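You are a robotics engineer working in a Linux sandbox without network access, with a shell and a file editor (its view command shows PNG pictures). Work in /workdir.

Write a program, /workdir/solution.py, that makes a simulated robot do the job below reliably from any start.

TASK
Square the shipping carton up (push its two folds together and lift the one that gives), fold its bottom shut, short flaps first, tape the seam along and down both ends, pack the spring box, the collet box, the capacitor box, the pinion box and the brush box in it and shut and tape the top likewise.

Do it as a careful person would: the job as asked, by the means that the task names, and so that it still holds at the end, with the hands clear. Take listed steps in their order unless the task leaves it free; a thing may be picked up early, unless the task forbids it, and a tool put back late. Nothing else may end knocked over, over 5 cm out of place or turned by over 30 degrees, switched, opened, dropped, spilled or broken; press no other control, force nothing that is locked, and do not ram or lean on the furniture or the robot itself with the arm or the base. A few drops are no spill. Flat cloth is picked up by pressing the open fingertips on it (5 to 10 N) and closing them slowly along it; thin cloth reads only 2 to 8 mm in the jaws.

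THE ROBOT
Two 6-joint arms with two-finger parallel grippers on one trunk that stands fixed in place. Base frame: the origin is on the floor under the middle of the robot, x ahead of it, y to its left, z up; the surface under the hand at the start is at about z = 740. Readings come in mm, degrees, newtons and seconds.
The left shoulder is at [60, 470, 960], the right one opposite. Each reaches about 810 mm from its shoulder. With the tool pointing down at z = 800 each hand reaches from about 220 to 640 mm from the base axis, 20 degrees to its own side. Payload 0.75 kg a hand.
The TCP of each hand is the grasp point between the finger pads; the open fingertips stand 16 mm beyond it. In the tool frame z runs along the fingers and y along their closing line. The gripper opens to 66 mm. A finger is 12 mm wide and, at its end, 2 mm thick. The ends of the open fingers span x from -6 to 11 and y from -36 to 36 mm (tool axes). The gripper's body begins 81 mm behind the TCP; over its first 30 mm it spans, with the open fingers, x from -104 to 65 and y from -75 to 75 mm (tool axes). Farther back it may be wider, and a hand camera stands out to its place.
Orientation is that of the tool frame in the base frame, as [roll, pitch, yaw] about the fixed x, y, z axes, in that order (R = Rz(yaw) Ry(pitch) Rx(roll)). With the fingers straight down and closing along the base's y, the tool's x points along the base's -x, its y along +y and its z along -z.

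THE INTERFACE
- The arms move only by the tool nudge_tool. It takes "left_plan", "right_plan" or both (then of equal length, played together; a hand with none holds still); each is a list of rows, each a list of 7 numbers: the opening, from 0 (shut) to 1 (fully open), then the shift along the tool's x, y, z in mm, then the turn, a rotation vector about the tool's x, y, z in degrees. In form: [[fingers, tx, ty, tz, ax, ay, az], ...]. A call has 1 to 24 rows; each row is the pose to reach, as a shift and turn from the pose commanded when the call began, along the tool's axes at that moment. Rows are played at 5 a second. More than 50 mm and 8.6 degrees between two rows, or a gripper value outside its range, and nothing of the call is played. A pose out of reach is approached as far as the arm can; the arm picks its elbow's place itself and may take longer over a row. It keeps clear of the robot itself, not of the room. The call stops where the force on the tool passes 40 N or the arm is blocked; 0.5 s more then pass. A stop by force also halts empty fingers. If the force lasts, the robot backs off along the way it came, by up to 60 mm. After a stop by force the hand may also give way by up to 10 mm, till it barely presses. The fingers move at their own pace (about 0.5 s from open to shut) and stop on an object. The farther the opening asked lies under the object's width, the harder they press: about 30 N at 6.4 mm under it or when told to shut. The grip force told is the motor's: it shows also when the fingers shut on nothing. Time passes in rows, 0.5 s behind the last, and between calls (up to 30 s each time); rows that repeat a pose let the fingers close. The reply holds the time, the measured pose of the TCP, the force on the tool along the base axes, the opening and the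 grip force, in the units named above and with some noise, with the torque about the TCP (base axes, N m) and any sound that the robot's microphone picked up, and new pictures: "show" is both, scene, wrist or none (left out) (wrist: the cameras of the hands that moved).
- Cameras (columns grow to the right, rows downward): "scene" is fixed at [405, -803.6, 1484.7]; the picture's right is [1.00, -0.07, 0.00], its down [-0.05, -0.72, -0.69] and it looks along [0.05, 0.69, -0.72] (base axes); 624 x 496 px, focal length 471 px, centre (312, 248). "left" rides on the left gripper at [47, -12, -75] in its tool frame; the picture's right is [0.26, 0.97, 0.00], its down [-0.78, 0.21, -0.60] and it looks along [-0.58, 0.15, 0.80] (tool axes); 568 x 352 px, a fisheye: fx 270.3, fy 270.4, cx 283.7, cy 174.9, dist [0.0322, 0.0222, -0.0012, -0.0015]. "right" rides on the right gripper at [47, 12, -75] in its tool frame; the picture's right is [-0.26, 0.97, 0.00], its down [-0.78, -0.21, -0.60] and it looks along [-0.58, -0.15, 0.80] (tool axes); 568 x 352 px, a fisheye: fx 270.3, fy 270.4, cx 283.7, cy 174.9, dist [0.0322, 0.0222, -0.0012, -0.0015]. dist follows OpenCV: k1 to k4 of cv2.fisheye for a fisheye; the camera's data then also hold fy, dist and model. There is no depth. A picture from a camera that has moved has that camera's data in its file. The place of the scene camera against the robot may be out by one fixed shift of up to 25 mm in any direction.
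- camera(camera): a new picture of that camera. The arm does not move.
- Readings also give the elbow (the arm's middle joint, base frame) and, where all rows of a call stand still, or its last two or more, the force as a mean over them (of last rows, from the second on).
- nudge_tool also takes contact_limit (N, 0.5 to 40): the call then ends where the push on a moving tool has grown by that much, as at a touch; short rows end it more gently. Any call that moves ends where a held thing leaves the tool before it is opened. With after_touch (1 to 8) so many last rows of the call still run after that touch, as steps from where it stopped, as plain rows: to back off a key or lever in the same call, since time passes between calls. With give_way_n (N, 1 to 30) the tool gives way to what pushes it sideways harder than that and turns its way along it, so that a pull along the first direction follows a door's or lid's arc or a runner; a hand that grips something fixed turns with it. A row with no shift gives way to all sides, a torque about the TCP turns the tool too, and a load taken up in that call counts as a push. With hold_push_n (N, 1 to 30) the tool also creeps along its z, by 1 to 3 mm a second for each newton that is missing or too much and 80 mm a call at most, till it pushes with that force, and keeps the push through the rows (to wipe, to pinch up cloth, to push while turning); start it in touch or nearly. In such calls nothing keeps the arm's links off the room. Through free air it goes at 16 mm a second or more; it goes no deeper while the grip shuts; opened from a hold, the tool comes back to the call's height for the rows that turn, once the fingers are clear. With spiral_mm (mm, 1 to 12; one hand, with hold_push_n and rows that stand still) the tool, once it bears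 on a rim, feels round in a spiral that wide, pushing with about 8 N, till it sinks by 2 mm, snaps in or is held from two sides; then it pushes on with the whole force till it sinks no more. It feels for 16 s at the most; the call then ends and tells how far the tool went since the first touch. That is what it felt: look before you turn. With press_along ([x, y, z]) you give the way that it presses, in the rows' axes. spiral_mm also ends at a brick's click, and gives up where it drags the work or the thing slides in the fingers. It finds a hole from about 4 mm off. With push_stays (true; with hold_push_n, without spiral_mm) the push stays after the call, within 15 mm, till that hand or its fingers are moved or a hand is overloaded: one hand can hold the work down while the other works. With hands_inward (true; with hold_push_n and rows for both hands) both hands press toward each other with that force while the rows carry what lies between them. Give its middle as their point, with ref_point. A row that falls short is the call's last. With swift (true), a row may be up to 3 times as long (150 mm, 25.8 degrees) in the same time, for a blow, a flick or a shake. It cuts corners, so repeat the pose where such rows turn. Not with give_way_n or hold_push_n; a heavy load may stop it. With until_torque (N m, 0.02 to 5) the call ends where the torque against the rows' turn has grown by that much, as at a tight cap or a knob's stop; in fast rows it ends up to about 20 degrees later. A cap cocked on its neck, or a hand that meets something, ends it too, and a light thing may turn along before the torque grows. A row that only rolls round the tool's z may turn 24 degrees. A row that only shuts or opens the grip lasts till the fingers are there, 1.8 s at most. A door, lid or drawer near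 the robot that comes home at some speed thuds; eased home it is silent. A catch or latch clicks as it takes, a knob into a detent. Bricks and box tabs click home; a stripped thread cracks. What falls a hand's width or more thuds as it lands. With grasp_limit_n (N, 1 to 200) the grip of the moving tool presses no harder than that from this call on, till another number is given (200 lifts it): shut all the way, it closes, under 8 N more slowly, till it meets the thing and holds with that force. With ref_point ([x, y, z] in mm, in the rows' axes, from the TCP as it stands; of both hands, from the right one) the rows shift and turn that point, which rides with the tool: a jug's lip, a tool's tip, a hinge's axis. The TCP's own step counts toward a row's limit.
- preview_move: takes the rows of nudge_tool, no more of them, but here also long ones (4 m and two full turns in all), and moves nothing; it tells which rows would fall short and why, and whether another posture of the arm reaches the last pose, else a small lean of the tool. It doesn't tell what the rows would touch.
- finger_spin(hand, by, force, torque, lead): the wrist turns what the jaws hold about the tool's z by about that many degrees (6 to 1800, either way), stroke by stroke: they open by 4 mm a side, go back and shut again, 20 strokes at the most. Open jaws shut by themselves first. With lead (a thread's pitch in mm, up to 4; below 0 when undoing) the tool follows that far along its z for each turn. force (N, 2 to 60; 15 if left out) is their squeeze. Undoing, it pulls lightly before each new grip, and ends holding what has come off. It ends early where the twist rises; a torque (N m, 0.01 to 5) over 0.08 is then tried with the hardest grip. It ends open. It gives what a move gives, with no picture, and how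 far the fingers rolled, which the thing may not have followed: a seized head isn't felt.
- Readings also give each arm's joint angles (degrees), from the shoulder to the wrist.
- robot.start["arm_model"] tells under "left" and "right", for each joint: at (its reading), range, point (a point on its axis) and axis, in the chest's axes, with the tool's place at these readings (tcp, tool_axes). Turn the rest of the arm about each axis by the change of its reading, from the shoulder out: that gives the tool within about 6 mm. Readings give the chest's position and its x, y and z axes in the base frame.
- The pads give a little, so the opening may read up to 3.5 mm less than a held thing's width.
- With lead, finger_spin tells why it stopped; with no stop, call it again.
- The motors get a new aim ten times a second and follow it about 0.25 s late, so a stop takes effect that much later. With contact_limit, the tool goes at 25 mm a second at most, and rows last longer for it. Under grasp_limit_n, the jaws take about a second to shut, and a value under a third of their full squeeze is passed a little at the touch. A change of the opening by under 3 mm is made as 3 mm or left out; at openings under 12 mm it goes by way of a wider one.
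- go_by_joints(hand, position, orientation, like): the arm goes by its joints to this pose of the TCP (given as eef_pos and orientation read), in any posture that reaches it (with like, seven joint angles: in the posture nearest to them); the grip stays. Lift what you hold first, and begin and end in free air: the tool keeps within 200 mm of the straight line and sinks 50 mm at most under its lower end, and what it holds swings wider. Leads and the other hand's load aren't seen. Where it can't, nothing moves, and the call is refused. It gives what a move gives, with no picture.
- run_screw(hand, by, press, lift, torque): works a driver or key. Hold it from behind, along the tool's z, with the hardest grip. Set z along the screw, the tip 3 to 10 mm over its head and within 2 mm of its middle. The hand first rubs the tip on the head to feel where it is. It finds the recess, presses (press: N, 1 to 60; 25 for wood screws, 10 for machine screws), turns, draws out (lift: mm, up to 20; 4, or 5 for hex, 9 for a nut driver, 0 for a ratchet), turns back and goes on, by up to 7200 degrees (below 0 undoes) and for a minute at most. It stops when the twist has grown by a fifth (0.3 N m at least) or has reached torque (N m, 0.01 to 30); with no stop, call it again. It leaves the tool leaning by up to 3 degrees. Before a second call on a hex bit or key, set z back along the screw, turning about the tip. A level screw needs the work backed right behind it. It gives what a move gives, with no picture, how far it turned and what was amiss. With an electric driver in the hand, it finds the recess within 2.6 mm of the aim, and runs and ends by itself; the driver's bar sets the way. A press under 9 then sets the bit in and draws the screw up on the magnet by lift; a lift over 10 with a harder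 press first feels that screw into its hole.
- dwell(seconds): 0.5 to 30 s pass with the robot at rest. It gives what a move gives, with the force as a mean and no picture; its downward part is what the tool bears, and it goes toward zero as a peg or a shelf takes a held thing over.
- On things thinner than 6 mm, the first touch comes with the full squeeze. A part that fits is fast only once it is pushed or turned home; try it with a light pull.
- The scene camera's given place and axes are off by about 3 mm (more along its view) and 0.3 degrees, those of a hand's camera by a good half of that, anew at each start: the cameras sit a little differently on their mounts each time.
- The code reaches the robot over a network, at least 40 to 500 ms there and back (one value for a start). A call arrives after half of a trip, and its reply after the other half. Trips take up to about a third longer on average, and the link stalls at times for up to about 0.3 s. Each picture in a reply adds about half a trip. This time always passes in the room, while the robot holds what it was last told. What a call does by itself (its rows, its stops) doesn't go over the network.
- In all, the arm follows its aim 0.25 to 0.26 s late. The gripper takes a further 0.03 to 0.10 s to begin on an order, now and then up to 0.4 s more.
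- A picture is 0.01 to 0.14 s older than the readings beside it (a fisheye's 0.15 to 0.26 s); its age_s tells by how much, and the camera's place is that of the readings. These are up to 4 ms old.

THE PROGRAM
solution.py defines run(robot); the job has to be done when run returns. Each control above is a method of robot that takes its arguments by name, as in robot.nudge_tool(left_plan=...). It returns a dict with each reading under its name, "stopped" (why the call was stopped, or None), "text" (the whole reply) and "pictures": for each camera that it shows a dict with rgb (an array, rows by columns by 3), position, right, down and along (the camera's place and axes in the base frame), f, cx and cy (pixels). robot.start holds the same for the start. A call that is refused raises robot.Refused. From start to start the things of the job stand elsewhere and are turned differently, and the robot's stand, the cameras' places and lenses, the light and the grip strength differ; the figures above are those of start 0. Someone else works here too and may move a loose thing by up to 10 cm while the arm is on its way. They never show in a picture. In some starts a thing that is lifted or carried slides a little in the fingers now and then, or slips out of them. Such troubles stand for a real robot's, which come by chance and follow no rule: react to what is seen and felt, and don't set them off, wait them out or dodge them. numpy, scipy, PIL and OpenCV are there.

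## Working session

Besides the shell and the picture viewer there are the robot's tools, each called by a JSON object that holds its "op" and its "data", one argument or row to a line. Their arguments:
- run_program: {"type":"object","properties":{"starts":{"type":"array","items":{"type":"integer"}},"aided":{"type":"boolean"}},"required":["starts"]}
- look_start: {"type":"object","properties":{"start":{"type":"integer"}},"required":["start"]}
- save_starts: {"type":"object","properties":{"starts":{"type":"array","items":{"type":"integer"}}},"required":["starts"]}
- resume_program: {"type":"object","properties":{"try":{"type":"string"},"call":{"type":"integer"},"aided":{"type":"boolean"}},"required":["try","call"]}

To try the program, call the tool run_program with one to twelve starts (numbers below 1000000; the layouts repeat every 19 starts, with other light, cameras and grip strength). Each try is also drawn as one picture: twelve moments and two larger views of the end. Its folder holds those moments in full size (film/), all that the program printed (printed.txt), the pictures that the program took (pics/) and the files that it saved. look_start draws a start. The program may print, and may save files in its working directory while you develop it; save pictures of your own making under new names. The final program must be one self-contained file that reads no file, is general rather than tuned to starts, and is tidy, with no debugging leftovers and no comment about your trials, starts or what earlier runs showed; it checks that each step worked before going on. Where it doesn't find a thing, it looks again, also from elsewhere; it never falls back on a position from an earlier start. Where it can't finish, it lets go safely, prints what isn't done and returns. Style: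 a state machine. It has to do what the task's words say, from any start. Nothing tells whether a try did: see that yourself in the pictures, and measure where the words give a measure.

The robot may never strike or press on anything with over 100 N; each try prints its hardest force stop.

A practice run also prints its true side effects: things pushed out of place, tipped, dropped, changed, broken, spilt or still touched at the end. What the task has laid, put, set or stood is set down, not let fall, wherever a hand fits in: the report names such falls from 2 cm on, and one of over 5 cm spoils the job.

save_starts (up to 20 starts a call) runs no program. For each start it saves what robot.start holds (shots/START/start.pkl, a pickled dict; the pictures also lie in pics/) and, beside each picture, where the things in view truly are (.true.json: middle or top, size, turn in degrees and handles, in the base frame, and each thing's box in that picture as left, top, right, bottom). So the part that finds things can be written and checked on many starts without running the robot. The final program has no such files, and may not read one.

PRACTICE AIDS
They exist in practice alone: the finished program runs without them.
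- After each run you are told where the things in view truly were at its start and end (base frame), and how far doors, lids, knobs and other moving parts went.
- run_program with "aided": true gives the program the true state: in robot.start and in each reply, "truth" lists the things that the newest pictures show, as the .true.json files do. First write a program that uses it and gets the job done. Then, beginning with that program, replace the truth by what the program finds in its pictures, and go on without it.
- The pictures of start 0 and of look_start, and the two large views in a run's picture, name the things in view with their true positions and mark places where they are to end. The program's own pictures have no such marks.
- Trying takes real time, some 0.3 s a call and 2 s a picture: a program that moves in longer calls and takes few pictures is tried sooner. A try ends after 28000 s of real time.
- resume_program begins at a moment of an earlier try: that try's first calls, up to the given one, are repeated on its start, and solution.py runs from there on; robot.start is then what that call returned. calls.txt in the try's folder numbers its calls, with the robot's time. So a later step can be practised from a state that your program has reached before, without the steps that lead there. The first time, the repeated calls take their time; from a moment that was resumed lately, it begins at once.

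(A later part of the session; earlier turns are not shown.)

```bash
cd /workdir; cat src/10_geometry.py src/15_things.py
```

```text
"""Squares a flat shipping carton, closes and tapes its bottom, packs five boxes and closes and tapes its top.

Lengths are in mm, angles in degrees, forces in N; places are in the base frame unless a name says otherwise.
"""
import itertools
from collections import Counter, namedtuple
from contextlib import suppress

import cv2
import numpy as np
from scipy import ndimage, optimize
from scipy.spatial.transform import Rotation

X, Y, Z = np.eye(3)
NO_PUSH = np.zeros(3)
TABLE = 740.0


class Setback(Exception):
    """A step did not work out."""


class Blocked(Setback):
    """The robot stopped a move."""


class Unreachable(Setback):
    """An arm cannot take a pose."""


# ---------------------------------------------------------------- geometry

def sin(angle):
    return np.sin(np.radians(angle))


def cos(angle):
    return np.cos(np.radians(angle))


def wrap(angle, period=360.0):
    return (angle + period / 2) % period - period / 2


def norm(v):
    return float(np.linalg.norm(v))


def unit(v):
    return np.asarray(v, float) / norm(v)


def heading(angle):
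    return np.array([cos(angle), sin(angle), 0.0])


def azimuth(v):
    return float(np.degrees(np.arctan2(v[1], v[0])))


def turn(axis, angle):
    """The matrix of a turn about a unit axis."""
    x, y, z = axis
    k = np.array([[0, -z, y], [z, 0, -x], [-y, x, 0]])
    return np.eye(3) + sin(angle) * k + (1 - cos(angle)) * k @ k


def from_vector(v):
    return Rotation.from_rotvec(v, degrees=True).as_matrix()


def to_vector(matrix):
    return Rotation.from_matrix(matrix).as_rotvec(degrees=True)


def axes(z, x):
    """The frame with this z axis whose x axis comes nearest to x."""
    z = unit(z)
    x = unit(x - z * (z @ x))
    return np.column_stack([x, np.cross(z, x), z])


class Pose(namedtuple("Pose", "p R")):
    """A place and three axes. The place of a hand is the point between its fingertips."""

    def __add__(self, shift):
        return Pose(self.p + shift, self.R)

    def __sub__(self, shift):
        return Pose(self.p - shift, self.R)

    def __matmul__(self, other):
        return Pose(self.at(other.p), self.R @ other.R)

    def at(self, local):
        return self.p + np.asarray(local, float) @ self.R.T

    def local(self, points):
        return (np.asarray(points, float) - self.p) @ self.R

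    def inverse(self):
        return Pose(-self.p @ self.R, self.R.T)

    def back(self, distance):
        return self - distance * self.R[:, 2]

    def turned(self, axis, angle, about=None):
        about = self.p if about is None else about
        spin = turn(axis, angle)
        return Pose(about + spin @ (self.p - about), spin @ self.R)

    def rolled(self, angle):
        return self.turned(self.R[:, 2], angle)

    def toward(self, other, share):
        return Pose(self.p + share * (other.p - self.p), self.R @ from_vector(share * to_vector(self.R.T @ other.R)))

    def angle_to(self, other):
        return norm(to_vector(self.R.T @ other.R))


Block = namedtuple("Block", "pose half")


def gap(block, points):
    """How far points lie outside a block."""
    outside = np.abs(block.pose.local(points)) - block.half
    return np.linalg.norm(np.maximum(outside, 0), axis=-1) + np.minimum(outside.max(-1), 0)


def upright(place, yaw):
    return Pose(np.asarray(place, float), turn(Z, yaw))


# ---------------------------------------------------------------- the things

class Carton(namedtuple("Carton", "pose shear bends")):
    """A tube of four walls with a flap at either end of each.

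    The pose is that of the tube's middle, with x along the long walls and z toward the flaps that are worked on.
    The shear is the angle from the long walls to the short ones. Walls count from the short one at +x round z;
    the bends are those of their flaps at +z, then at -z, inward from the wall's plane.
    """

    LENGTH, WIDTH, HEIGHT, FLAP, BOARD = 220.0, 150.0, 97.0, 75.0, 4.0
    ON_FLAPS, ON_BOTTOM = 124.0, 50.5
    FAR, LEFT, NEAR, RIGHT = range(4)

    def corner(self, end, side):
        return self.pose.at(end * self.LENGTH / 2 * X + side * self.WIDTH / 2 * heading(self.shear))

    def width(self, wall):
        return self.LENGTH if wall % 2 else self.WIDTH

    def wall(self, wall):
        """The frame in the middle of a wall: y points outward, z as the carton's."""
        outward = heading([self.shear - 90, 90, self.shear + 90, 270][wall])
        middle = (1 if wall < 2 else -1) * (self.WIDTH / 2 * heading(self.shear) if wall % 2 else self.LENGTH / 2 * X)
        return self.pose @ Pose(middle + outward * self.BOARD / 2, axes(Z, np.cross(outward, Z)))

    def flap(self, flap, bend=None):
        """The frame in the middle of a flap's crease: y points outward, z to the free edge."""
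        bend = self.bends[flap] if bend is None else bend
        end = turn(Y, 0 if flap < 4 else 180)
        crease = self.HEIGHT / 2 - (0 if flap % 2 else self.BOARD)
        return self.wall(flap % 4) @ Pose(end @ Z * crease, end @ turn(X, bend))

    def bent(self, flaps, bend):
        return self._replace(bends=tuple(bend if i in flaps else old for i, old in enumerate(self.bends)))

    def moved(self, pose):
        return self._replace(pose=pose)

    def sheared(self, shear):
        """The carton at another shear, with its right wall where it is."""
        other = self._replace(shear=float(shear))
        return other.moved(other.pose + self.wall(self.RIGHT).p - other.wall(self.RIGHT).p)

    @property
    def yaw(self):
        return azimuth(self.pose.R[:, 0])

    @property
    def lid(self):
        """The frame in the middle of the shut flaps' outer face."""
        return self.pose.back(-self.HEIGHT / 2 - self.BOARD / 2)

    @property
    def lying(self):
        return abs(self.pose.R[2, 2]) < 0.5

    @property
    def has_bottom(self):
        return self.bends[5] == 90

    def settled(self):
        """The carton lowered or raised onto the table."""
        lowest = min(block.pose.p[2] - np.abs(block.pose.R[2]) @ block.half for block in self.blocks()[:4 if self.lying else 12])
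        return self.moved(self.pose + (TABLE - lowest) * Z)

    def blocks(self):
        walls = [Block(self.wall(i), np.array([self.width(i), self.BOARD, self.HEIGHT]) / 2) for i in range(4)]
        return walls + [Block(self.flap(i).back(-self.FLAP / 2), np.array([self.width(i % 4) - 6, self.BOARD, self.FLAP]) / 2)
                        for i in range(8)]


class Box(namedtuple("Box", "pose size")):
    """A small box; its z axis is the one that points up."""

    @staticmethod
    def shapes(name):
        """A box on the table: lying flat, on its side and on end."""
        sizes = [np.array(BOXES[name], float)[order] for order in ([0, 1, 2], [0, 2, 1], [1, 2, 0])]
        return [Box(upright([0, 0, TABLE + size[2] / 2], 0), size) for size in sizes]

    def moved(self, pose):
        return self._replace(pose=pose)

    def blocks(self):
        return [Block(self.pose, self.size / 2)]

    def grip(self, quarter, lean, skew=0):
        """A hand's pose in the box's frame; the wrist leans away from the camera's side."""
        place = np.array([-min(max(lean - 5, 0), 10) * (quarter % 2 == 0), 0, self.size[2] / 2 - 13])
        return upright(np.zeros(3), 90 * quarter + skew) @ Pose(place, axes(X * sin(lean) - Z * cos(lean), X))


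class Gun(namedtuple("Gun", "pose")):
    """The tape gun, in a frame whose x runs from the handle to the roller and whose z is along the roller."""

    ON_SIDE, WEIGHT = 29.0, 5.0
    ROLLER, ROLLER_RADIUS = np.array([141.5, -50.5, 0]), 12.0
    BALLS = np.array([[42, 8, 0, 58], [130, -45, 0, 32], [-40, -17, 0, 25], [-130, -17, 0, 25]], float)

    def moved(self, pose):
        return self._replace(pose=pose)

    def blocks(self):
        """The coloured parts: the handle, and the roll as eight slices."""
        roll = [Block(self.pose @ upright([37, 11, 2], 22.5 * i), np.array([51.0, 10.1, 24])) for i in range(8)]
        return [Block(self.pose @ upright([-89.5, -15.5, 1], 0), np.array([64.0, 10, 18]))] + roll

    @staticmethod
    def grip(slope):
        """The hand's pose in the gun's frame."""
        return Pose(np.array([-50.0, -17, -10]), axes(X * cos(slope) - Z * sin(slope), X))

    def bulk(self):
        return self.blocks()[:1] + [Block(self.pose @ upright([60, 0, 0], 0), np.array([94.0, 63, 29]))]


BOXES = {"spring": (60, 40, 26), "collet": (70, 42, 30), "capacitor": (66, 46, 32), "pinion": (50, 50, 36),
         "brush": (56, 36, 24)}
```

```bash
cd /workdir; cat src/20_arms.py
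```

```text
# ---------------------------------------------------------------- the arms

Goal = namedtuple("Goal", "pose grip push", defaults=(None, NO_PUSH))


class Arm:
    """Kinematics and state of one arm, with a model of its soft, sticky joints.

    Poses and joint angles are the true ones: the robot's readings plus the offsets that calibration has found.
    """

    UPPER, FORE, HAND, TIP, CRANK = 305.94, 300.0, 216.0, 16.0, 11.31
    LOW = np.array([-173, -102, 6, -173, -103, -173.0])
    HIGH = np.array([173, 68, 175, 173, 124, 173.0])
    STRETCH = 601.0
    BENCH = Block(upright([-200, 0, 400], 0), np.array([390.0, 700, 435]))
    STIFFNESS = np.radians([85, 265, 227, 48, 70, 25])
    FRICTION = np.array([0.30, 0.42, 0.45, 0.2, 0.17, 0.33])
    SAG = np.array([0, 0.19, 0.14, 1.4, 0.65, 0])
    FINGER_BALLS = np.array([[0, 30, -12, 12], [0, -30, -12, 12], [0, 35, -55, 26], [0, -35, -55, 26]], float)
    BODY_BALLS = np.array([[0, -56, -110, 21], [0, 56, -110, 21], [0, -28, -110, 24], [0, 28, -110, 24], [51, 0, -100, 17],
                           [-82, 0, -135, 27], [-45, 0, -135, 18], [0, 0, -145, 38], [0, 0, -216, 48]], float)
    HAND_BALLS = np.vstack([FINGER_BALLS, BODY_BALLS])

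    def __init__(self, name, reply):
        self.name = name
        side = 1 if name == "left" else -1
        self.shoulder = np.array([60.0, 470.0 * side, 960.0])
        self.signs = np.array([-side, 1, 1, -side, 1, -side], float)
        self.offsets, self.base = np.zeros(6), np.zeros(3)
        self.read(reply)
        self.grip = 1.0
        self.load, self.contact = None, np.zeros(3)
        self.cargo = np.zeros((0, 4))
        self.rest()

    def read(self, reply):
        tool = Rotation.from_euler("xyz", reply[self.name + "_orientation"], degrees=True).as_matrix()
        self.told = Pose(np.array(reply[self.name + "_eef_pos"], float), tool).back(-self.TIP)
        self.joints = np.delete(np.array(reply[self.name + "_joint angles"], float), 2) + self.offsets
        self.opening = reply[self.name + "_opening"]

    def as_told(self, joints):
        """The pose that the robot takes the hand to have at these true joint angles."""
        return self.forward(joints - self.offsets) - self.base

    @property
    def correction(self):
        """What turns the robot's idea of a pose near the hand into the true one."""
        return self.forward(self.joints) @ self.as_told(self.joints).inverse()

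    @property
    def pose(self):
        return self.correction @ self.told

    def calibrate(self, offsets, base):
        """Adds to the joints' offsets and to the shift of the arm's base."""
        self.offsets, self.joints, self.aim = self.offsets + offsets, self.joints + offsets, self.aim + offsets
        self.base, self.shoulder = self.base + base, self.shoulder + base

    def rest(self):
        """Takes the measured pose for the commanded one, as the robot does after a stop."""
        self.sent, self.aim, self.push = self.told, self.joints.copy(), NO_PUSH
        self.drift, self.trim, self.synced = np.zeros(6), np.zeros(6), False

    @property
    def target(self):
        return self.forward(self.aim)

    def chain(self, joints):
        """The hand's pose, and a point and the direction of every joint's axis."""
        q = joints * self.signs
        waist = turn(Z, q[0])
        elbow = self.shoulder + waist @ turn(Y, q[1] + self.CRANK) @ Z * self.UPPER
        fore = waist @ turn(Y, q[1] + q[2] - 90)
        wrist = elbow + fore[:, 0] * self.FORE
        twisted = fore @ turn(X, q[3])
        bent = twisted @ turn(Y, q[4])
        hand = Pose(wrist + bent[:, 0] * self.HAND, bent @ turn(X, q[5]) @ turn(Y, 90))
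        points = np.array([self.shoulder, self.shoulder, elbow, wrist, wrist, wrist])
        ways = np.array([Z, waist[:, 1], waist[:, 1], fore[:, 0], twisted[:, 1], bent[:, 0]])
        return hand, points, ways * self.signs[:, None]

    def forward(self, joints):
        return self.chain(joints)[0]

    def slack(self, pose):
        """How much farther out the wrist could be; the shoulder's range shortens a low reach."""
        wrist = pose.back(self.HAND).p - self.shoulder
        rise = 90 - self.CRANK - self.HIGH[1] + 0.5 - azimuth([norm(wrist[:2]), wrist[2]])
        return min(self.STRETCH, (self.UPPER + self.FORE) * cos(max(rise, 0))) - norm(wrist)

    def postures(self, pose):
        """Both sets of joint angles that give a pose, whatever the joints' ranges."""
        wrist = pose.back(self.HAND).p - self.shoulder
        span = min(norm(wrist), self.UPPER + self.FORE - 0.5)
        rise = np.degrees(np.arccos((self.UPPER ** 2 + span ** 2 - self.FORE ** 2) / (2 * self.UPPER * span)))
        knee = np.degrees(np.arccos((self.UPPER ** 2 + self.FORE ** 2 - span ** 2) / (2 * self.UPPER * self.FORE)))
        arm = [azimuth(wrist), azimuth([wrist[2], norm(wrist[:2])]) - rise - self.CRANK, 180 - knee + self.CRANK]
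        m = (turn(Z, arm[0]) @ turn(Y, arm[1] + arm[2] - 90)).T @ pose.R @ turn(Y, -90)
        twist, roll = azimuth([-m[2, 0], m[1, 0]]), azimuth([m[0, 2], m[0, 1]])
        bend = np.degrees(np.arccos(np.clip(m[0, 0], -1, 1)))
        return [np.array(arm + wrist_joints) * self.signs
                for wrist_joints in ([twist, bend, roll], [wrap(twist + 180), -bend, wrap(roll + 180)])]

    def margin(self, joints):
        return float(min((joints - self.offsets - self.LOW).min(), (self.HIGH + self.offsets - joints).min()))

    def within_reach(self, pose):
        """The pose, leant toward the shoulder as far as the arm's length demands."""
        axis = np.cross(pose.R[:, 2], pose.p - self.shoulder)
        for lean in range(70):
            leant = pose.turned(unit(axis), lean) if lean else pose
            if self.slack(leant) >= 0:
                return leant
        raise Unreachable(f"the {self.name} arm is too short")

    def solve(self, pose, near=None):
        """Joint angles for a pose: those nearest to `near`, or those with the wrist bent forward."""
        options = self.postures(self.within_reach(pose))
        joints = options[0] if near is None else min(options, key=lambda q: np.abs(q - near).sum())
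        if self.margin(joints) < -12:
            raise Unreachable(f"the {self.name} arm's joints end before {np.round(joints)}")
        return np.clip(joints, self.LOW + self.offsets, self.HIGH + self.offsets)

    def room(self, poses, blocks):
        """How far the hand's body keeps from blocks."""
        centres = np.array([pose.at(self.BODY_BALLS[:, :3]) for pose in poses])
        return min((gap(block, centres) - self.BODY_BALLS[:, 3]).min() for block in blocks)

    def ease(self, poses, blocks=()):
        """How far the arm keeps from its limits and from blocks along a way, and the joint angles to begin with."""
        way = poses[:1]
        for pose in poses[1:]:
            count = int(max(way[-1].angle_to(pose) / 12, norm(pose.p - way[-1].p) / 50)) + 1
            way += [way[-1].toward(pose, (i + 1) / count) for i in range(count)]
        spare = min(10 + min(self.slack(pose) for pose in way) / 3, 2 * self.room(way, [self.BENCH, *blocks]))
        options = [self.postures(self.within_reach(pose)) for pose in way]
        results = []
        for first in options[0]:
            joints, worst = first, spare
            for pair in options:
                after = min(pair, key=lambda q: np.abs(q - joints).sum())
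                worst = min(worst, self.margin(after) + 8, abs(after[4]) - 10, (70 - np.abs(after - joints).max()) / 1.5)
                joints = after
            results.append((min(worst, 25) - (first[4] < 0), first))
        return max(results, key=lambda result: result[0])

    def torques(self, joints, place, force):
        """Joint torques (N m) that a force at a place makes."""
        _, points, ways = self.chain(joints)
        return np.einsum("ij,ij->i", np.cross(place - points, force), ways) / 1000

    def command(self, joints, push):
        """The pose to command so that the arm comes to these joint angles and pushes with this force."""
        hand, points, ways = self.chain(joints)
        weights = [((points[2] + points[3]) / 2, 8.8, 3), (hand.back(156).p, 7.8, 6), ((points[1] + points[2]) / 2, 7.8, 2)]
        gravity = sum(self.torques(joints, place, -weight * Z) * (np.arange(6) < count) for place, weight, count in weights)
        effort = self.torques(joints, hand.at(self.contact), push)
        if self.load is not None:
            effort = effort + self.torques(joints, hand.at(self.load[1]), self.load[0] * Z)
        return self.as_told(joints - self.SAG * gravity + effort / self.STIFFNESS + self.FRICTION * self.drift + self.trim)

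    def balls(self, joints, laden=True):
        """Spheres (x, y, z, radius) that enclose the hand, what it holds and the arm."""
        hand, points, _ = self.chain(joints)
        local = np.vstack([self.HAND_BALLS, self.cargo]) if laden else self.HAND_BALLS
        links = np.vstack([np.linspace(points[1], points[2], 5)[2:-1], np.linspace(points[2], points[3], 6)[:-1]])
        return np.vstack([np.column_stack([hand.at(local[:, :3]), local[:, 3]]), np.column_stack([links, np.full(len(links), 48)])])


class Rig:
    """Moves both arms."""

    READY = np.array([5, -25, 105, 0, 85, 0.0])

    def __init__(self, robot):
        self.robot = robot
        self.left, self.right = self.arms = Arm("left", robot.start), Arm("right", robot.start)
        self.obstacles = lambda: []
        self.rips = 0

    def call(self, control, **arguments):
        reply = getattr(self.robot, control)(**arguments)
        if "left_eef_pos" in reply:
            for arm in self.arms:
                arm.read(reply)
        self.rips += sum(line.count("rip") for line in reply["text"].splitlines() if line.startswith("heard"))
        return reply

    def wait(self, seconds):
        self.call("dwell", seconds=seconds)

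    def play(self, tracks, **options):
        """Runs tracks {arm: [(joints, grip, push), ...]} of equal length."""
        rows = {arm: [] for arm in tracks}
        for knots in zip(*tracks.values()):
            steps = {}
            for arm, (joints, grip, push) in zip(tracks, knots):
                arm.drift = np.clip(arm.drift + (joints - arm.aim) / 0.2, -1, 1)
                arm.aim, arm.grip, arm.push = joints, grip, push
                steps[arm] = (rows[arm][-1][0] if rows[arm] else arm.sent), arm.command(joints, push)
            parts = max(int(max(norm(a.back(Arm.TIP).p - b.back(Arm.TIP).p) / 46, a.angle_to(b) / 8.3)) + 1
                        for a, b in steps.values())
            for arm, (a, b) in steps.items():
                rows[arm] += [(a.toward(b, (i + 1) / parts), arm.grip) for i in range(parts)]
        count = len(next(iter(rows.values())))
        chunk = -(-count // -(-count // 24))
        for first in range(0, count, chunk):
            plans = {}
            for arm in tracks:
                origin = arm.sent.back(Arm.TIP)
                part = rows[arm][first:first + chunk]
                plans[arm.name + "_plan"] = [[float(v) for v in (grip, *origin.local(pose.back(Arm.TIP).p),
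                                                                 *to_vector(origin.R.T @ pose.R))] for pose, grip in part]
                arm.sent = part[-1][0]
            reply = self.call("nudge_tool", **plans, **options)
            if reply["stopped"] or "would meet" in reply["text"]:
                for arm in tracks:
                    arm.rest()
                raise Blocked(reply["stopped"] or "the arms would meet")
            if "out of reach" in reply["text"]:
                for arm in tracks:
                    arm.synced = False

    def move(self, ways, step=25.0, sweep=6.0, **options):
        """Takes hands along straight lines through {arm: goal or goals}, `step` mm and `sweep` degrees a row."""
        ways = {arm: [g if isinstance(g, Goal) else Goal(g) for g in (way if isinstance(way, list) else [way])]
                for arm, way in ways.items()}
        legs = max(len(way) for way in ways.values())
        last = {arm: Goal(arm.target, arm.grip, arm.push) for arm in ways}
        tracks = {arm: [] for arm in ways}
        for leg in range(legs):
            goals = {arm: way[min(leg, len(way) - 1)] for arm, way in ways.items()}
            goals = {arm: Goal(arm.within_reach(g.pose), last[arm].grip if g.grip is None else g.grip, g.push)
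                     for arm, g in goals.items()}
            count = max(int(max(norm(g.pose.p - last[arm].pose.p) / step, g.pose.angle_to(last[arm].pose) / sweep,
                                norm(g.push - last[arm].push) / 4)) + 1 for arm, g in goals.items())
            shares = list(np.arange(1, count + 1) / count)
            if leg == legs - 1:
                shares[-1:] = [1 - 0.4 / count, 1 - 0.1 / count, 1]
            for arm, goal in goals.items():
                for share in shares:
                    near = tracks[arm][-1][0] if tracks[arm] else arm.aim
                    joints = arm.solve(last[arm].pose.toward(goal.pose, share), near)
                    if np.abs(joints - near).max() > 100:
                        raise Unreachable(f"the {arm.name} wrist would have to flip")
                    tracks[arm].append((joints, goal.grip, last[arm].push + share * (goal.push - last[arm].push)))
            last = goals
        self.play(tracks, **options)

    def jaws(self, grips, rows=4, **options):
        self.play({arm: [(arm.aim, grip, arm.push)] * rows for arm, grip in grips.items()}, **options)

    def settle(self, arms, tolerance=2.0, rounds=3):
        """Makes up for what the joints' friction has left of the way; for hands in free air."""
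        for _ in range(rounds):
            astray = [arm for arm in arms if norm(arm.pose.p - arm.target.p) > tolerance]
            if not astray:
                return
            for arm in astray:
                levers = np.array([arm.torques(arm.aim, arm.pose.p, force)[:3] for force in np.eye(3)]) * np.radians(1000)
                error = np.r_[np.linalg.solve(levers.T @ levers + 0.3 * np.eye(3), levers.T @ (arm.target.p - arm.pose.p)), 0, 0, 0]
                error[np.abs(error) < 0.05] = 0
                onward = error * arm.drift > 0.5 * np.abs(error)
                arm.trim = np.clip(arm.trim + np.where(onward, error, 0.3 * error), -1.5, 1.5)
                arm.drift = np.where(error != 0, np.sign(error), arm.drift)
            self.play({arm: [(arm.aim, arm.grip, arm.push)] * 2 for arm in astray})

    def sync(self, arm, joints):
        """Goes to nearby joint angles by an absolute order, after which the commanded pose is known again."""
        arm.drift, arm.trim = np.sign(joints - arm.aim), np.zeros(6)
        pose = arm.command(joints, NO_PUSH)
        try:
            reply = self.call("go_by_joints", hand=arm.name, position=pose.back(Arm.TIP).p.tolist(),
                              orientation=Rotation.from_matrix(pose.R).as_euler("xyz", degrees=True).tolist(),
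                              like=np.insert(joints - arm.offsets, 2, 0).tolist())
        except self.robot.Refused:
            return
        if reply["stopped"]:
            arm.rest()
            raise Blocked(reply["stopped"])
        arm.sent, arm.aim, arm.push, arm.synced = pose, joints, NO_PUSH, True

    def clearance(self, arm, joints, blocks):
        """How far the arm keeps from the table, the other arm and each block."""
        balls = arm.balls(joints)
        other = self.arms[arm is self.left]
        theirs = other.balls(other.aim)
        gaps = [balls[:, 2] - TABLE - 45 - balls[:, 3],
                (np.linalg.norm(balls[:, None, :3] - theirs[:, :3], axis=2) - theirs[:, 3]).min(1) - balls[:, 3]]
        gaps += [gap(block, balls[:, :3]) - balls[:, 3] for block in blocks + [arm.BENCH]]
        return np.array([values.min() for values in gaps])

    def route(self, arm, joints):
        """Joint angles to pass on the way to `joints` so as to keep clear of everything."""
        def raised(q, height):
            pose = arm.forward(q) + height * Z
            try:
                return [arm.solve(pose, q)] if height else []
            except Unreachable:
                return []

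        def worst(stops):
            samples = [a + (b - a) * share for a, b in zip(stops, stops[1:])
                       for share in np.linspace(0, 1, int(np.abs(b - a).max() / 6) + 2)]
            return min((self.clearance(arm, q, blocks) - enough).min() for q in samples)

        blocks = self.obstacles()
        enough = np.minimum(np.minimum(self.clearance(arm, arm.aim, blocks), self.clearance(arm, joints, blocks)) - 3, 25)
        best, most = None, -np.inf
        for middle, height in itertools.product(([], [self.READY]), (0, 60, 130, 220)):
            stops = [arm.aim] + raised(arm.aim, height) + middle + raised(joints, height) + [joints]
            room = worst(stops)
            if room > most:
                best, most = stops, room
            if room >= 0:
                break
        return best

    def travel(self, arm, goal, grip=None, near=None, pace=7.0):
        """Takes a hand through free air to a pose or to joint angles."""
        joints = arm.solve(goal, near) if isinstance(goal, Pose) else goal
        stops = self.route(arm, joints)
        arm.trim = np.zeros(6)
        for a, b in zip(stops, stops[1:]):
            if a[4] * b[4] < 0:
                if grip not in (None, arm.grip):
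                    self.jaws({arm: grip})
                self.sync(arm, b)
                continue
            count = int(1.5 * (np.abs(b - a) * [1.8, 1.8, 1.6, 0.8, 1, 0.7]).max() / pace) + 2
            shares = (1 - cos(np.arange(1, count + 1) * 180 / count)) / 2
            self.play({arm: [(a + (b - a) * share, arm.grip if grip is None else grip, NO_PUSH) for share in shares]})
        if not arm.synced or np.abs(arm.joints - joints).max() > 8:
            self.sync(arm, joints)
        if np.abs(arm.joints - joints).max() > 8:
            raise Blocked(f"the {arm.name} arm did not get there")

    def begin(self, arm, ways, grip=None, avoid=(), enough=25):
        """Takes a hand to the start of the easiest of {choice: poses}, earlier ones winning ties; gives the choice."""
        rated = {choice: arm.ease(poses, avoid) for choice, poses in ways.items()}
        choice = max(rated, key=lambda c: min(rated[c][0], enough))
        if rated[choice][0] < -8:
            raise Unreachable(f"the {arm.name} arm finds no way to do that there")
        self.travel(arm, ways[choice][0], grip, near=rated[choice][1])
        return choice
```

```bash
cd /workdir; cat src/30_vision.py
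```

```text
# ---------------------------------------------------------------- pictures

def ramp(value, low, high):
    return np.clip((value - low) / (high - low), 0, 1)


def cast(blocks, origin, rays):
    """For each ray, the distance to the first block that it meets, that block's number and the normal there."""
    turns = np.array([block.pose.R for block in blocks], np.float32)
    starts = np.array([block.pose.local(origin) for block in blocks], np.float32)[:, :, None]
    halves = np.array([block.half for block in blocks], np.float32)[:, :, None]
    inverse = 1 / (turns.transpose(0, 2, 1) @ rays.T.astype(np.float32) + np.float32(1e-9))
    middle, spread = -starts * inverse, halves * np.abs(inverse)
    enter = (middle - spread).max(1)
    enter[(enter > (middle + spread).min(1)) | (enter < 0)] = 1e6
    first, each = enter.argmin(0), np.arange(len(rays))
    return enter[first, each], first, turns[first, :, (middle - spread)[first, :, each].argmax(1)]


class View:
    """A picture, its camera, and the maps of colour that tell the things apart.

    The camera lies off its given pose by a shift and a turn `x`, which are known to within `spread`.
    """

    HUES = {"brush": (6, 0.22), "pinion": (45, 0.33), "spring": (84, 0.24), "collet": (146, 0.1), "capacitor": (232, 0.1),
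            "tape": (62, 0.42)}
    FINGER = np.array([[8, -1, 2], [8, 5, 2], [31, -1, -58], [31, 26, -58], [33, -1, -80], [33, 38, -80]], float)

    def __init__(self, name, picture, correction, arms):
        self.name = name
        given = Pose(np.array(picture["position"], float), axes(picture["along"], np.array(picture["right"], float)))
        self.pose = self.given = correction @ given
        self.x, self.spread = np.zeros(6), np.repeat((0.7, 0.07) if name == "scene" else (1.5, 0.35), 3)
        self.focal = np.array([picture["f"], picture.get("fy", picture["f"])], float)
        self.centre = np.array([picture["cx"], picture["cy"]], float) - 0.5
        self.warp = None if picture.get("dist") is None else np.r_[1, picture["dist"]][::-1]
        rgb = np.asarray(picture["rgb"], np.float32)
        self.size = np.array(rgb.shape[1::-1])
        red, green, blue = np.log(cv2.GaussianBlur(rgb, (0, 0), 0.7) + 12).transpose(2, 0, 1)
        self.light, self.chroma = (red + green + blue) / 3, np.dstack([red - green, green - blue])
        self.clear = self.unhidden(arms)
        self.table, self.tints = np.array([0.18, 0.15]), {}

    def make(self, x):
        return Pose(self.given.p + x[:3], from_vector(x[3:]) @ self.given.R)

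    def adjust(self, x):
        self.x, self.pose = x, self.make(x)

    def project(self, points, pose=None):
        local = (pose or self.pose).local(points)
        if self.warp is None:
            return self.centre + self.focal * local[..., :2] / np.maximum(local[..., 2:], 1)
        radius = np.hypot(local[..., :1], local[..., 1:2]) + 1e-9
        angle = np.arctan2(radius, local[..., 2:])
        return self.centre + self.focal * local[..., :2] / radius * angle * np.polyval(self.warp, np.minimum(angle, 1.5) ** 2)

    def rays(self, pixels):
        flat = (pixels - self.centre) / self.focal
        radius = np.hypot(flat[:, :1], flat[:, 1:]) + 1e-9
        angle = np.arctan(radius)
        for _ in range(0 if self.warp is None else 5):
            angle = radius / np.polyval(self.warp, np.minimum(angle, 1.5) ** 2)
        return np.hstack([flat / radius * np.sin(angle), np.cos(angle)]) @ self.pose.R.T

    def unhidden(self, arms):
        """1 where no part of the robot is in the picture."""
        clear = np.ones(self.size[::-1], np.float32)
        for arm in arms:
            if arm.name == self.name:
                for side in (1, -1):
                    corners = (self.FINGER + Y * arm.opening / 2) * [1, side, 1]
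                    corners = arm.pose.at(np.vstack([corners, corners * [-1, 1, 1]]))
                    points = np.linspace(corners[:, None], corners, 6).reshape(-1, 3)
                    cv2.fillConvexPoly(clear, cv2.convexHull(self.project(points).astype(np.int32)), 0)
                continue
            for *place, radius in arm.balls(arm.joints, laden=False):
                if self.pose.local(place)[2] > radius:
                    pixel = self.project(place)
                    cv2.circle(clear, pixel.astype(int), int(self.focal[0] * (radius + 6) / self.pose.local(place)[2]), 0, -1)
        return clear

    def at(self, image, pixels, beyond=cv2.BORDER_REPLICATE):
        pixels = np.asarray(pixels, np.float32)
        return cv2.remap(image, pixels.reshape(-1, *pixels.shape[-2:]), None, cv2.INTER_LINEAR,
                         borderMode=beyond).reshape(pixels.shape[:-1] + image.shape[2:])

    def shows(self, pixels):
        return self.at(self.clear, pixels, cv2.BORDER_CONSTANT) > 0.99

    def table_chroma(self, covers):
        """The chroma at places on the table that look bare."""
        points = np.array(list(itertools.product(range(380, 620, 10), range(-600, 330, 10), [TABLE])))
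        pixels = self.project(points)
        bare = self.shows(pixels)
        if covers:
            bare &= cast([Block(block.pose, block.half + 15) for block in covers], self.pose.p, self.rays(pixels))[0] > 1e5
        chroma = self.at(self.chroma, pixels)[bare]
        return chroma[(chroma.min(1) > 0.06) & (chroma.max(1) < 0.45)]

    def tint(self, kind):
        """How much each pixel has the colour of a kind of thing: 0 for not at all, 1 or more for plainly."""
        if kind not in self.tints:
            chroma = self.chroma - self.table
            if kind == "carton":
                tint = ramp(chroma @ [-0.5, 1], 0.01, 0.13) * ramp(chroma[..., 0], -0.4, -0.25)
            elif kind == "gun":
                tint = np.maximum(self.tint("brush"), self.tint("tape"))
            else:
                hue, least = self.HUES[kind]
                a, b = (chroma + [0.17, 0.13]).transpose(2, 0, 1)
                tint = 3 * ramp(np.hypot(a, b), least, least + 0.48) * ramp(np.abs(wrap(np.degrees(np.arctan2(b, a)) - hue)), 26, 16)
                tint = cv2.morphologyEx(tint, cv2.MORPH_CLOSE, np.ones((3, 3)))
            self.tints[kind] = tint.astype(np.float32)
        return self.tints[kind]


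# ---------------------------------------------------------------- fitting shapes to pictures

Edges = namedtuple("Edges", "block local pixel normal outline")


def places(blocks, number, local):
    origins, turns = np.array([block.pose.p for block in blocks]), np.array([block.pose.R * block.half for block in blocks])
    return origins[number] + np.einsum("nij,nj->ni", turns[number], local)


def edge_points(blocks, spacing):
    """Points on all edges: the block's number, the place as a share of its half size and the edge's direction."""
    rows = []
    for (number, block), axis in itertools.product(enumerate(blocks), range(3)):
        count = int(2 * block.half[axis] / spacing)
        along = np.outer((2 * np.arange(count) + 1) / max(count, 1) - 1, np.eye(3)[axis])
        for a, b in itertools.product((1, -1), repeat=2):
            local = along + [(0, a, b), (a, 0, b), (a, b, 0)][axis]
            rows.append(np.column_stack([np.full(count, number), local, np.tile(block.pose.R[:, axis], (count, 1))]))
    rows = np.vstack(rows)
    return rows[:, 0].astype(int), rows[:, 1:4], rows[:, 4:]


def edges_in(view, kind, blocks, covers=(), masked=True):
    """The points where a view should show a thing's outline, with the normal outward, or a carton's inner edges."""
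    number, local, direction = edge_points(blocks, 9 if kind == "carton" else 5)
    points = places(blocks, number, local)
    pixel = view.project(points)
    keep = np.flatnonzero(view.shows(pixel) if masked else view.pose.local(points)[:, 2] > 0)
    depth = cast(blocks + list(covers), view.pose.p, view.rays(pixel[keep]))[0]
    keep = keep[depth > np.linalg.norm(points[keep] - view.pose.p, axis=1) - 2]
    tangent = view.project(points[keep] + direction[keep]) - pixel[keep]
    normal = tangent[:, ::-1] * [1, -1] / (np.linalg.norm(tangent, axis=1, keepdims=True) + 1e-9)
    beside = pixel[keep] + np.array([-3.5, -0.7, 0.7, 3.5])[:, None, None] * normal
    depth, _, face = cast(blocks, view.pose.p, view.rays(beside.reshape(-1, 2)))
    depth, face = depth.reshape(4, len(keep)), face.reshape(4, len(keep), 3)
    hit = depth < 1e5
    outline = (hit[0] == hit[1]) & (hit[2] == hit[3]) & (hit[1] != hit[2])
    inner = hit.all(0) & ((np.abs((face[0] * face[3]).sum(1)) < 0.87) | (np.abs(depth[1] - depth[2]) > 25))
    useful = outline | inner & (kind == "carton")
    normal[hit[3] & outline] *= -1
    return Edges(number[keep][useful], local[keep][useful], pixel[keep][useful], normal[useful], outline[useful])


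def contrasts(view, kind, edges, reach):
    """How strongly the picture shows each edge at each whole offset along its normal, from -reach to reach."""
    if not len(edges.block):
        return np.zeros((0, 2 * reach + 1))
    across = np.arange(-reach - 3, reach + 4)[:, None] * edges.normal[:, None]
    along = np.array([-1.5, 0, 1.5])[:, None, None, None] * (edges.normal[:, None, ::-1] * [1, -1])
    pixels = edges.pixel[:, None] + across + along

    def drop(image, weights):
        return ndimage.correlate1d(view.at(image, pixels).mean(0), weights, axis=1)[:, 3:-3]

    outline = drop(view.tint(kind), [0.25, 0.35, 0.4, 0, -0.4, -0.35, -0.25])
    inner = np.tanh(np.abs(drop(view.light, [0.1, 0.35, 0.55, 0, -0.55, -0.35, -0.1])) / 0.25)
    shown = ndimage.minimum_filter1d(view.shows(pixels[1]), 5, axis=1)[:, 3:-3]
    return np.where(edges.outline[:, None], np.maximum(outline, 0), 0.8 * inner) * shown


def evidence(views, kind, thing, covers=()):
    """For each point on a thing's edges: its block, whether it is on the outline, and whether its view confirms it."""
    blocks = thing.blocks()
    edges = [edges_in(view, kind, blocks, covers) for view in views]
    confirmed = [contrasts(view, kind, found, 2).max(1) > 0.3 for view, found in zip(views, edges)]
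    return np.concatenate([e.block for e in edges]), np.concatenate([e.outline for e in edges]), np.concatenate(confirmed)


def support(views, kind, thing, covers=()):
    """The share of a thing's outline that the views confirm. A scrap counts for little, the gun's handle for half."""
    block, outline, confirmed = evidence(views, kind, thing, covers)
    parts = [outline & (block == 0), outline & (block > 0)] if kind == "gun" else [outline]
    return np.mean([confirmed[part].sum() / (part.sum() + 5) for part in parts])


def fit(views, kind, make, spread, reaches, covers=()):
    """Adjusts a thing and the cameras till its edges lie on those in the pictures.

    `make` builds the thing from numbers that are 0 to within `spread`; edges are sought within `reaches` pixels.
    """
    count = len(spread)
    spread = np.concatenate([spread] + [view.spread for view in views])
    x = np.concatenate([np.zeros(count)] + [view.x for view in views])
    for reach in reaches:
        shapes = [make(x[:count] + step).blocks() for step in np.vstack([np.zeros(count), 0.1 * np.eye(count)])]
        slopes, misses, weights = [], [], []
        for index, view in enumerate(views):
            edges = edges_in(view, kind, shapes[0], covers)
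            points = [places(shape, edges.block, edges.local) for shape in shapes]
            moved = [view.project(p) for p in points[1:]]
            moved += [view.project(points[0], view.make(view.x + step)) for step in 0.1 * np.eye(6)]
            slope = np.zeros((len(edges.block), len(x)))
            slope[:, np.r_[:count, count + 6 * index + np.arange(6)]] = ((moved - edges.pixel) * edges.normal).sum(2).T / 0.1
            offsets, seen = np.arange(-reach, reach + 1), contrasts(view, kind, edges, reach)
            best = (np.minimum(seen, 0.8 + 0.2 * seen) * np.exp(-(offsets / reach) ** 2)).argmax(1)
            strength = seen[np.arange(len(best)), best]
            peak = np.maximum(seen - 0.5 * strength[:, None], 0) * (np.abs(offsets - offsets[best, None]) <= 2)
            slopes.append(slope)
            misses.append(peak @ offsets / (peak.sum(1) + 1e-9))
            weights.append(ramp(strength, 0.15, 0.6) * np.where(edges.outline, 1, 0.5))
        slopes, misses, weights = np.vstack(slopes), np.concatenate(misses), np.concatenate(weights)
        change, scale = np.zeros(len(x)), max(reach / 4, 0.8)
        for tolerance in (2 * scale, scale, scale):
            trusted = slopes.T * weights / (1 + ((misses - slopes @ change) / tolerance) ** 2) / (1.5 * scale) ** 2
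            change = np.linalg.solve(trusted @ slopes + np.diag(spread ** -2), trusted @ misses - x / spread ** 2)
        x = x + change
        for view, part in zip(views, x[count:].reshape(-1, 6)):
            view.adjust(part)
    return make(x[:count])


def search(views, kind, thing, radius, turns, count=3):
    """Slides and turns a thing over the table; gives it at the few places where its outline suits the views best."""
    stride = 12 if kind == "carton" else 7
    steps = np.arange(-radius, radius + 1, stride)
    shifts = np.array(list(itertools.product(steps, steps, [0])), float)
    scores, turned = np.zeros((len(turns), len(shifts))), [thing.moved(thing.pose.turned(Z, angle)) for angle in turns]
    for view in views:
        blur = np.clip(0.6 * stride * view.focal[0] / norm(thing.pose.p - view.pose.p), 1.5, 7)
        tint = cv2.GaussianBlur(np.minimum(view.tint(kind), 1), (0, 0), blur)
        for score, option in zip(scores, turned):
            blocks = option.blocks()
            edges = edges_in(view, kind, blocks, masked=False)
            some = np.flatnonzero(edges.outline)[::edges.outline.sum() // 50 + 1]
            if len(some):
                pixels = view.project(places(blocks, edges.block[some], edges.local[some]) + shifts[:, None])
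                inside, outside = (view.at(tint, pixels + side * 1.3 * blur * edges.normal[some]) for side in (-1, 1))
                score += ((inside - outside) * view.shows(pixels)).mean(1)
    found = []
    for _ in range(count):
        angle, place = np.unravel_index(scores.argmax(), scores.shape)
        found.append(turned[angle].moved(turned[angle].pose + shifts[place]))
        scores[np.ix_(np.abs(np.array(turns) - turns[angle]) < 20, np.linalg.norm(shifts - shifts[place], axis=1) < 30)] = -9
    return found


def spots(views, kind, height):
    """Where patches of a thing's colour lie if they are at that height over the work area, the largest first."""
    found = []
    for view in views:
        _, _, stats, centres = cv2.connectedComponentsWithStats((view.tint(kind) * view.clear > 0.6).astype(np.uint8))
        rays = view.rays(centres[1:])
        distances = (height - view.pose.p[2]) / np.minimum(rays[:, 2], -0.01)
        found += zip(stats[1:, 4] * (distances / view.focal[0]) ** 2, view.pose.p + distances[:, None] * rays)
    chosen = []
    for area, place in sorted(found, key=lambda spot: -spot[0]):
        if area > 250 and 180 < place[0] < 850 and -850 < place[1] < 550 and all(norm(place - other) > 25 for other in chosen):
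            chosen.append(place)
    return chosen


class Eyes:
    """Takes pictures and finds the things in them."""

    SURE, PLAIN, FAINT = 0.9, 0.8, 0.6

    def __init__(self, rig):
        self.rig = rig
        self.arms = {arm.name: arm for arm in rig.arms}
        self.scene_place = np.array(rig.robot.start["pictures"]["scene"]["position"], float)
        self.scene_correction = upright(np.zeros(3), 0)
        self.table = {name: np.array([0.18, 0.15]) for name in ("scene", "left", "right")}

    def views(self, *names):
        views = []
        for name in names:
            picture = self.rig.call("camera", camera=name)["pictures"][name]
            view = View(name, picture, self.arms[name].correction if name in self.arms else self.scene_correction, self.rig.arms)
            view.table = self.table[name]
            views.append(view)
        return views

    def balance(self, views, covers):
        """Learns the table's colour as one camera shows it; the table is less yellow than a carton on it."""
        chroma = np.vstack([view.table_chroma(covers) for view in views])
        if len(chroma) > 100:
            yellow = chroma @ [-0.5, 1]
            self.table[views[0].name] = np.median(chroma[yellow <= np.percentile(yellow, 80 if covers else 55)], 0)
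        for view in views:
            view.table, view.tints = self.table[view.name], {}

    def refine(self, views, kind, guess, covers=(), reaches=(14, 10, 7, 5, 3, 3)):
        """Fits a thing that rests on the table, starting from a guess; gives it and its support."""
        spread, free = [25, 25, 12], []
        if kind == "carton" and guess.shear > 10:
            free = [flap for flap in range(4) if guess.bends[flap] != 90]
            spread += [0.7 if 90 in guess.bends else 12] + [15] * len(free)

        def make(x):
            thing = guess.moved(guess.pose.turned(Z, x[2]) + [x[0], x[1], 0])
            if len(x) > 3:
                bends = np.array(guess.bends)
                bends[free] += x[4:]
                thing = Carton(thing.pose, guess.shear + x[3], tuple(bends))
                thing = thing.settled() if thing.lying else thing
            return thing

        starts = [view.x for view in views]
        thing = fit(views, kind, make, spread, reaches, covers)
        share = support(views, kind, thing, covers)
        for view, start in zip(views, starts):
            view.adjust(start)
        return thing, share

    def locate(self, views, kind, guess, covers=(), radius=130, turns=range(-40, 41, 10)):
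        """Finds a thing at or round the place where it is expected; gives it and its support."""
        best = self.refine(views, kind, guess, covers)
        for option in search(views, kind, guess, radius, turns) if best[1] < self.SURE else []:
            best = max(best, self.refine(views, kind, option, covers), key=lambda result: result[1])
            if best[1] >= self.SURE:
                break
        return best

    def carton(self, views, guesses, covers):
        """Finds the carton as the guess that suits the views best; gives it and its support."""
        best = max((self.refine(views, "carton", guess, covers) for guess in guesses), key=lambda result: result[1])
        for guess in guesses:
            if best[1] < self.PLAIN:
                best = max(best, self.locate(views, "carton", guess, covers), key=lambda result: result[1])
        return best

    def tape_is_whole(self, views, carton):
        return True

    def find(self, views, kind, shapes, covers):
        """Finds a box or the gun by its colour, anywhere on the table, as one of its shapes; gives it and its support."""
        best = None, 0.0
        colour, radius, turns = ("tape", 63, range(-180, 180, 12)) if kind == "gun" else (kind, 21, range(0, 180, 15))
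        for shape in shapes:
            free = [place for place in spots(views, colour, shape.pose.p[2]) if all(gap(block, place) > 5 for block in covers)]
            for place in free[:8]:
                for option in search(views, kind, shape.moved(Pose(place, shape.pose.R)), radius, turns, 2):
                    best = max(best, self.refine(views, kind, option, covers, (7, 5, 3, 3)), key=lambda result: result[1])
                if best[1] >= self.SURE:
                    return best
            if best[1] >= self.PLAIN:
                break
        return best

    def register(self, view, carton):
        """Finds a hand camera's pose from the carton that it shows."""
        view.spread = np.repeat([15, 4.0], 3)
        for right, down in itertools.product((0, 5, -5), repeat=2):
            view.adjust(np.r_[0, 0, 0, view.given.R @ [right, down, 0]])
            fit([view], "carton", lambda x: carton, [], (32, 28, 20, 14, 10, 7, 5, 3, 3))
            if support([view], "carton", carton) > self.PLAIN:
                return True
        return False

    def calibrate(self, scene, carton, shots):
        """Finds the errors of the scene camera and of the arms from views of the flat carton: {arm: [(joints, view)]}."""
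        scene.spread = np.array([0.1, 0.1, 12, 0.15, 0.15, 0.05])
        guess = carton
        carton = fit([scene], "carton", lambda x: guess.moved(guess.pose.turned(Z, x[2]) + [x[0], x[1], 0]), [25, 25, 12], (7, 5, 3, 3))
        for arm, taken in shots.items():
            self.balance([view for _, view in taken], carton.blocks())
        shots = {arm: [shot for shot in taken if self.register(shot[1], carton)] for arm, taken in shots.items()}
        if min(len(taken) for taken in shots.values()) < 4:
            raise Setback("the hand cameras do not show the carton well")
        spread = np.r_[12, 12, np.tile([1, 0.7, 0.8, 2.5, 2.5, 3, 4, 4, 3], 2)]

        def misses(x):
            rows = [x / spread]
            for (arm, taken), errors in zip(shots.items(), x[2:].reshape(2, 9)):
                for joints, view in taken:
                    camera = (arm.forward(joints + errors[:6]) + errors[6:]) @ arm.forward(joints).inverse() @ view.given
                    error = camera @ view.pose.inverse()
                    rows += [(error.at(carton.pose.p) - carton.pose.p - [x[0], x[1], 0]) / 1.5, to_vector(error.R) / 0.5]
            return np.concatenate(rows)

        x = optimize.least_squares(misses, np.zeros(len(spread)), loss="soft_l1", f_scale=2).x
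        for arm, errors in zip(shots, x[2:].reshape(2, 9)):
            arm.calibrate(errors[:6], errors[6:])
        shift = np.r_[x[:2], 0]
        self.scene_correction = (scene.pose + shift) @ scene.given.inverse() @ self.scene_correction
        return carton.moved(carton.pose + shift)

    def held_gun(self, views, hold, covers):
        """The hand's pose in the frame of the gun that it holds, and the support for it."""
        hand, starts, results = self.arms["right"].pose, [view.x for view in views], []
        for pivot in (0, 14, -14, 28):
            def make(x):
                return Gun(hand @ Pose(x[:3], from_vector(x[3:] + pivot * Y)) @ hold.inverse())

            gun = fit(views, "gun", make, [8, 2, 8, 4, 10, 4], (20, 14, 10, 7, 5, 3, 3), covers)
            results.append((gun.pose.inverse() @ hand, support(views, "gun", gun, covers)))
            for view, start in zip(views, starts):
                view.adjust(start)
            if results[-1][1] > self.PLAIN:
                break
        return max(results, key=lambda result: result[1])
```

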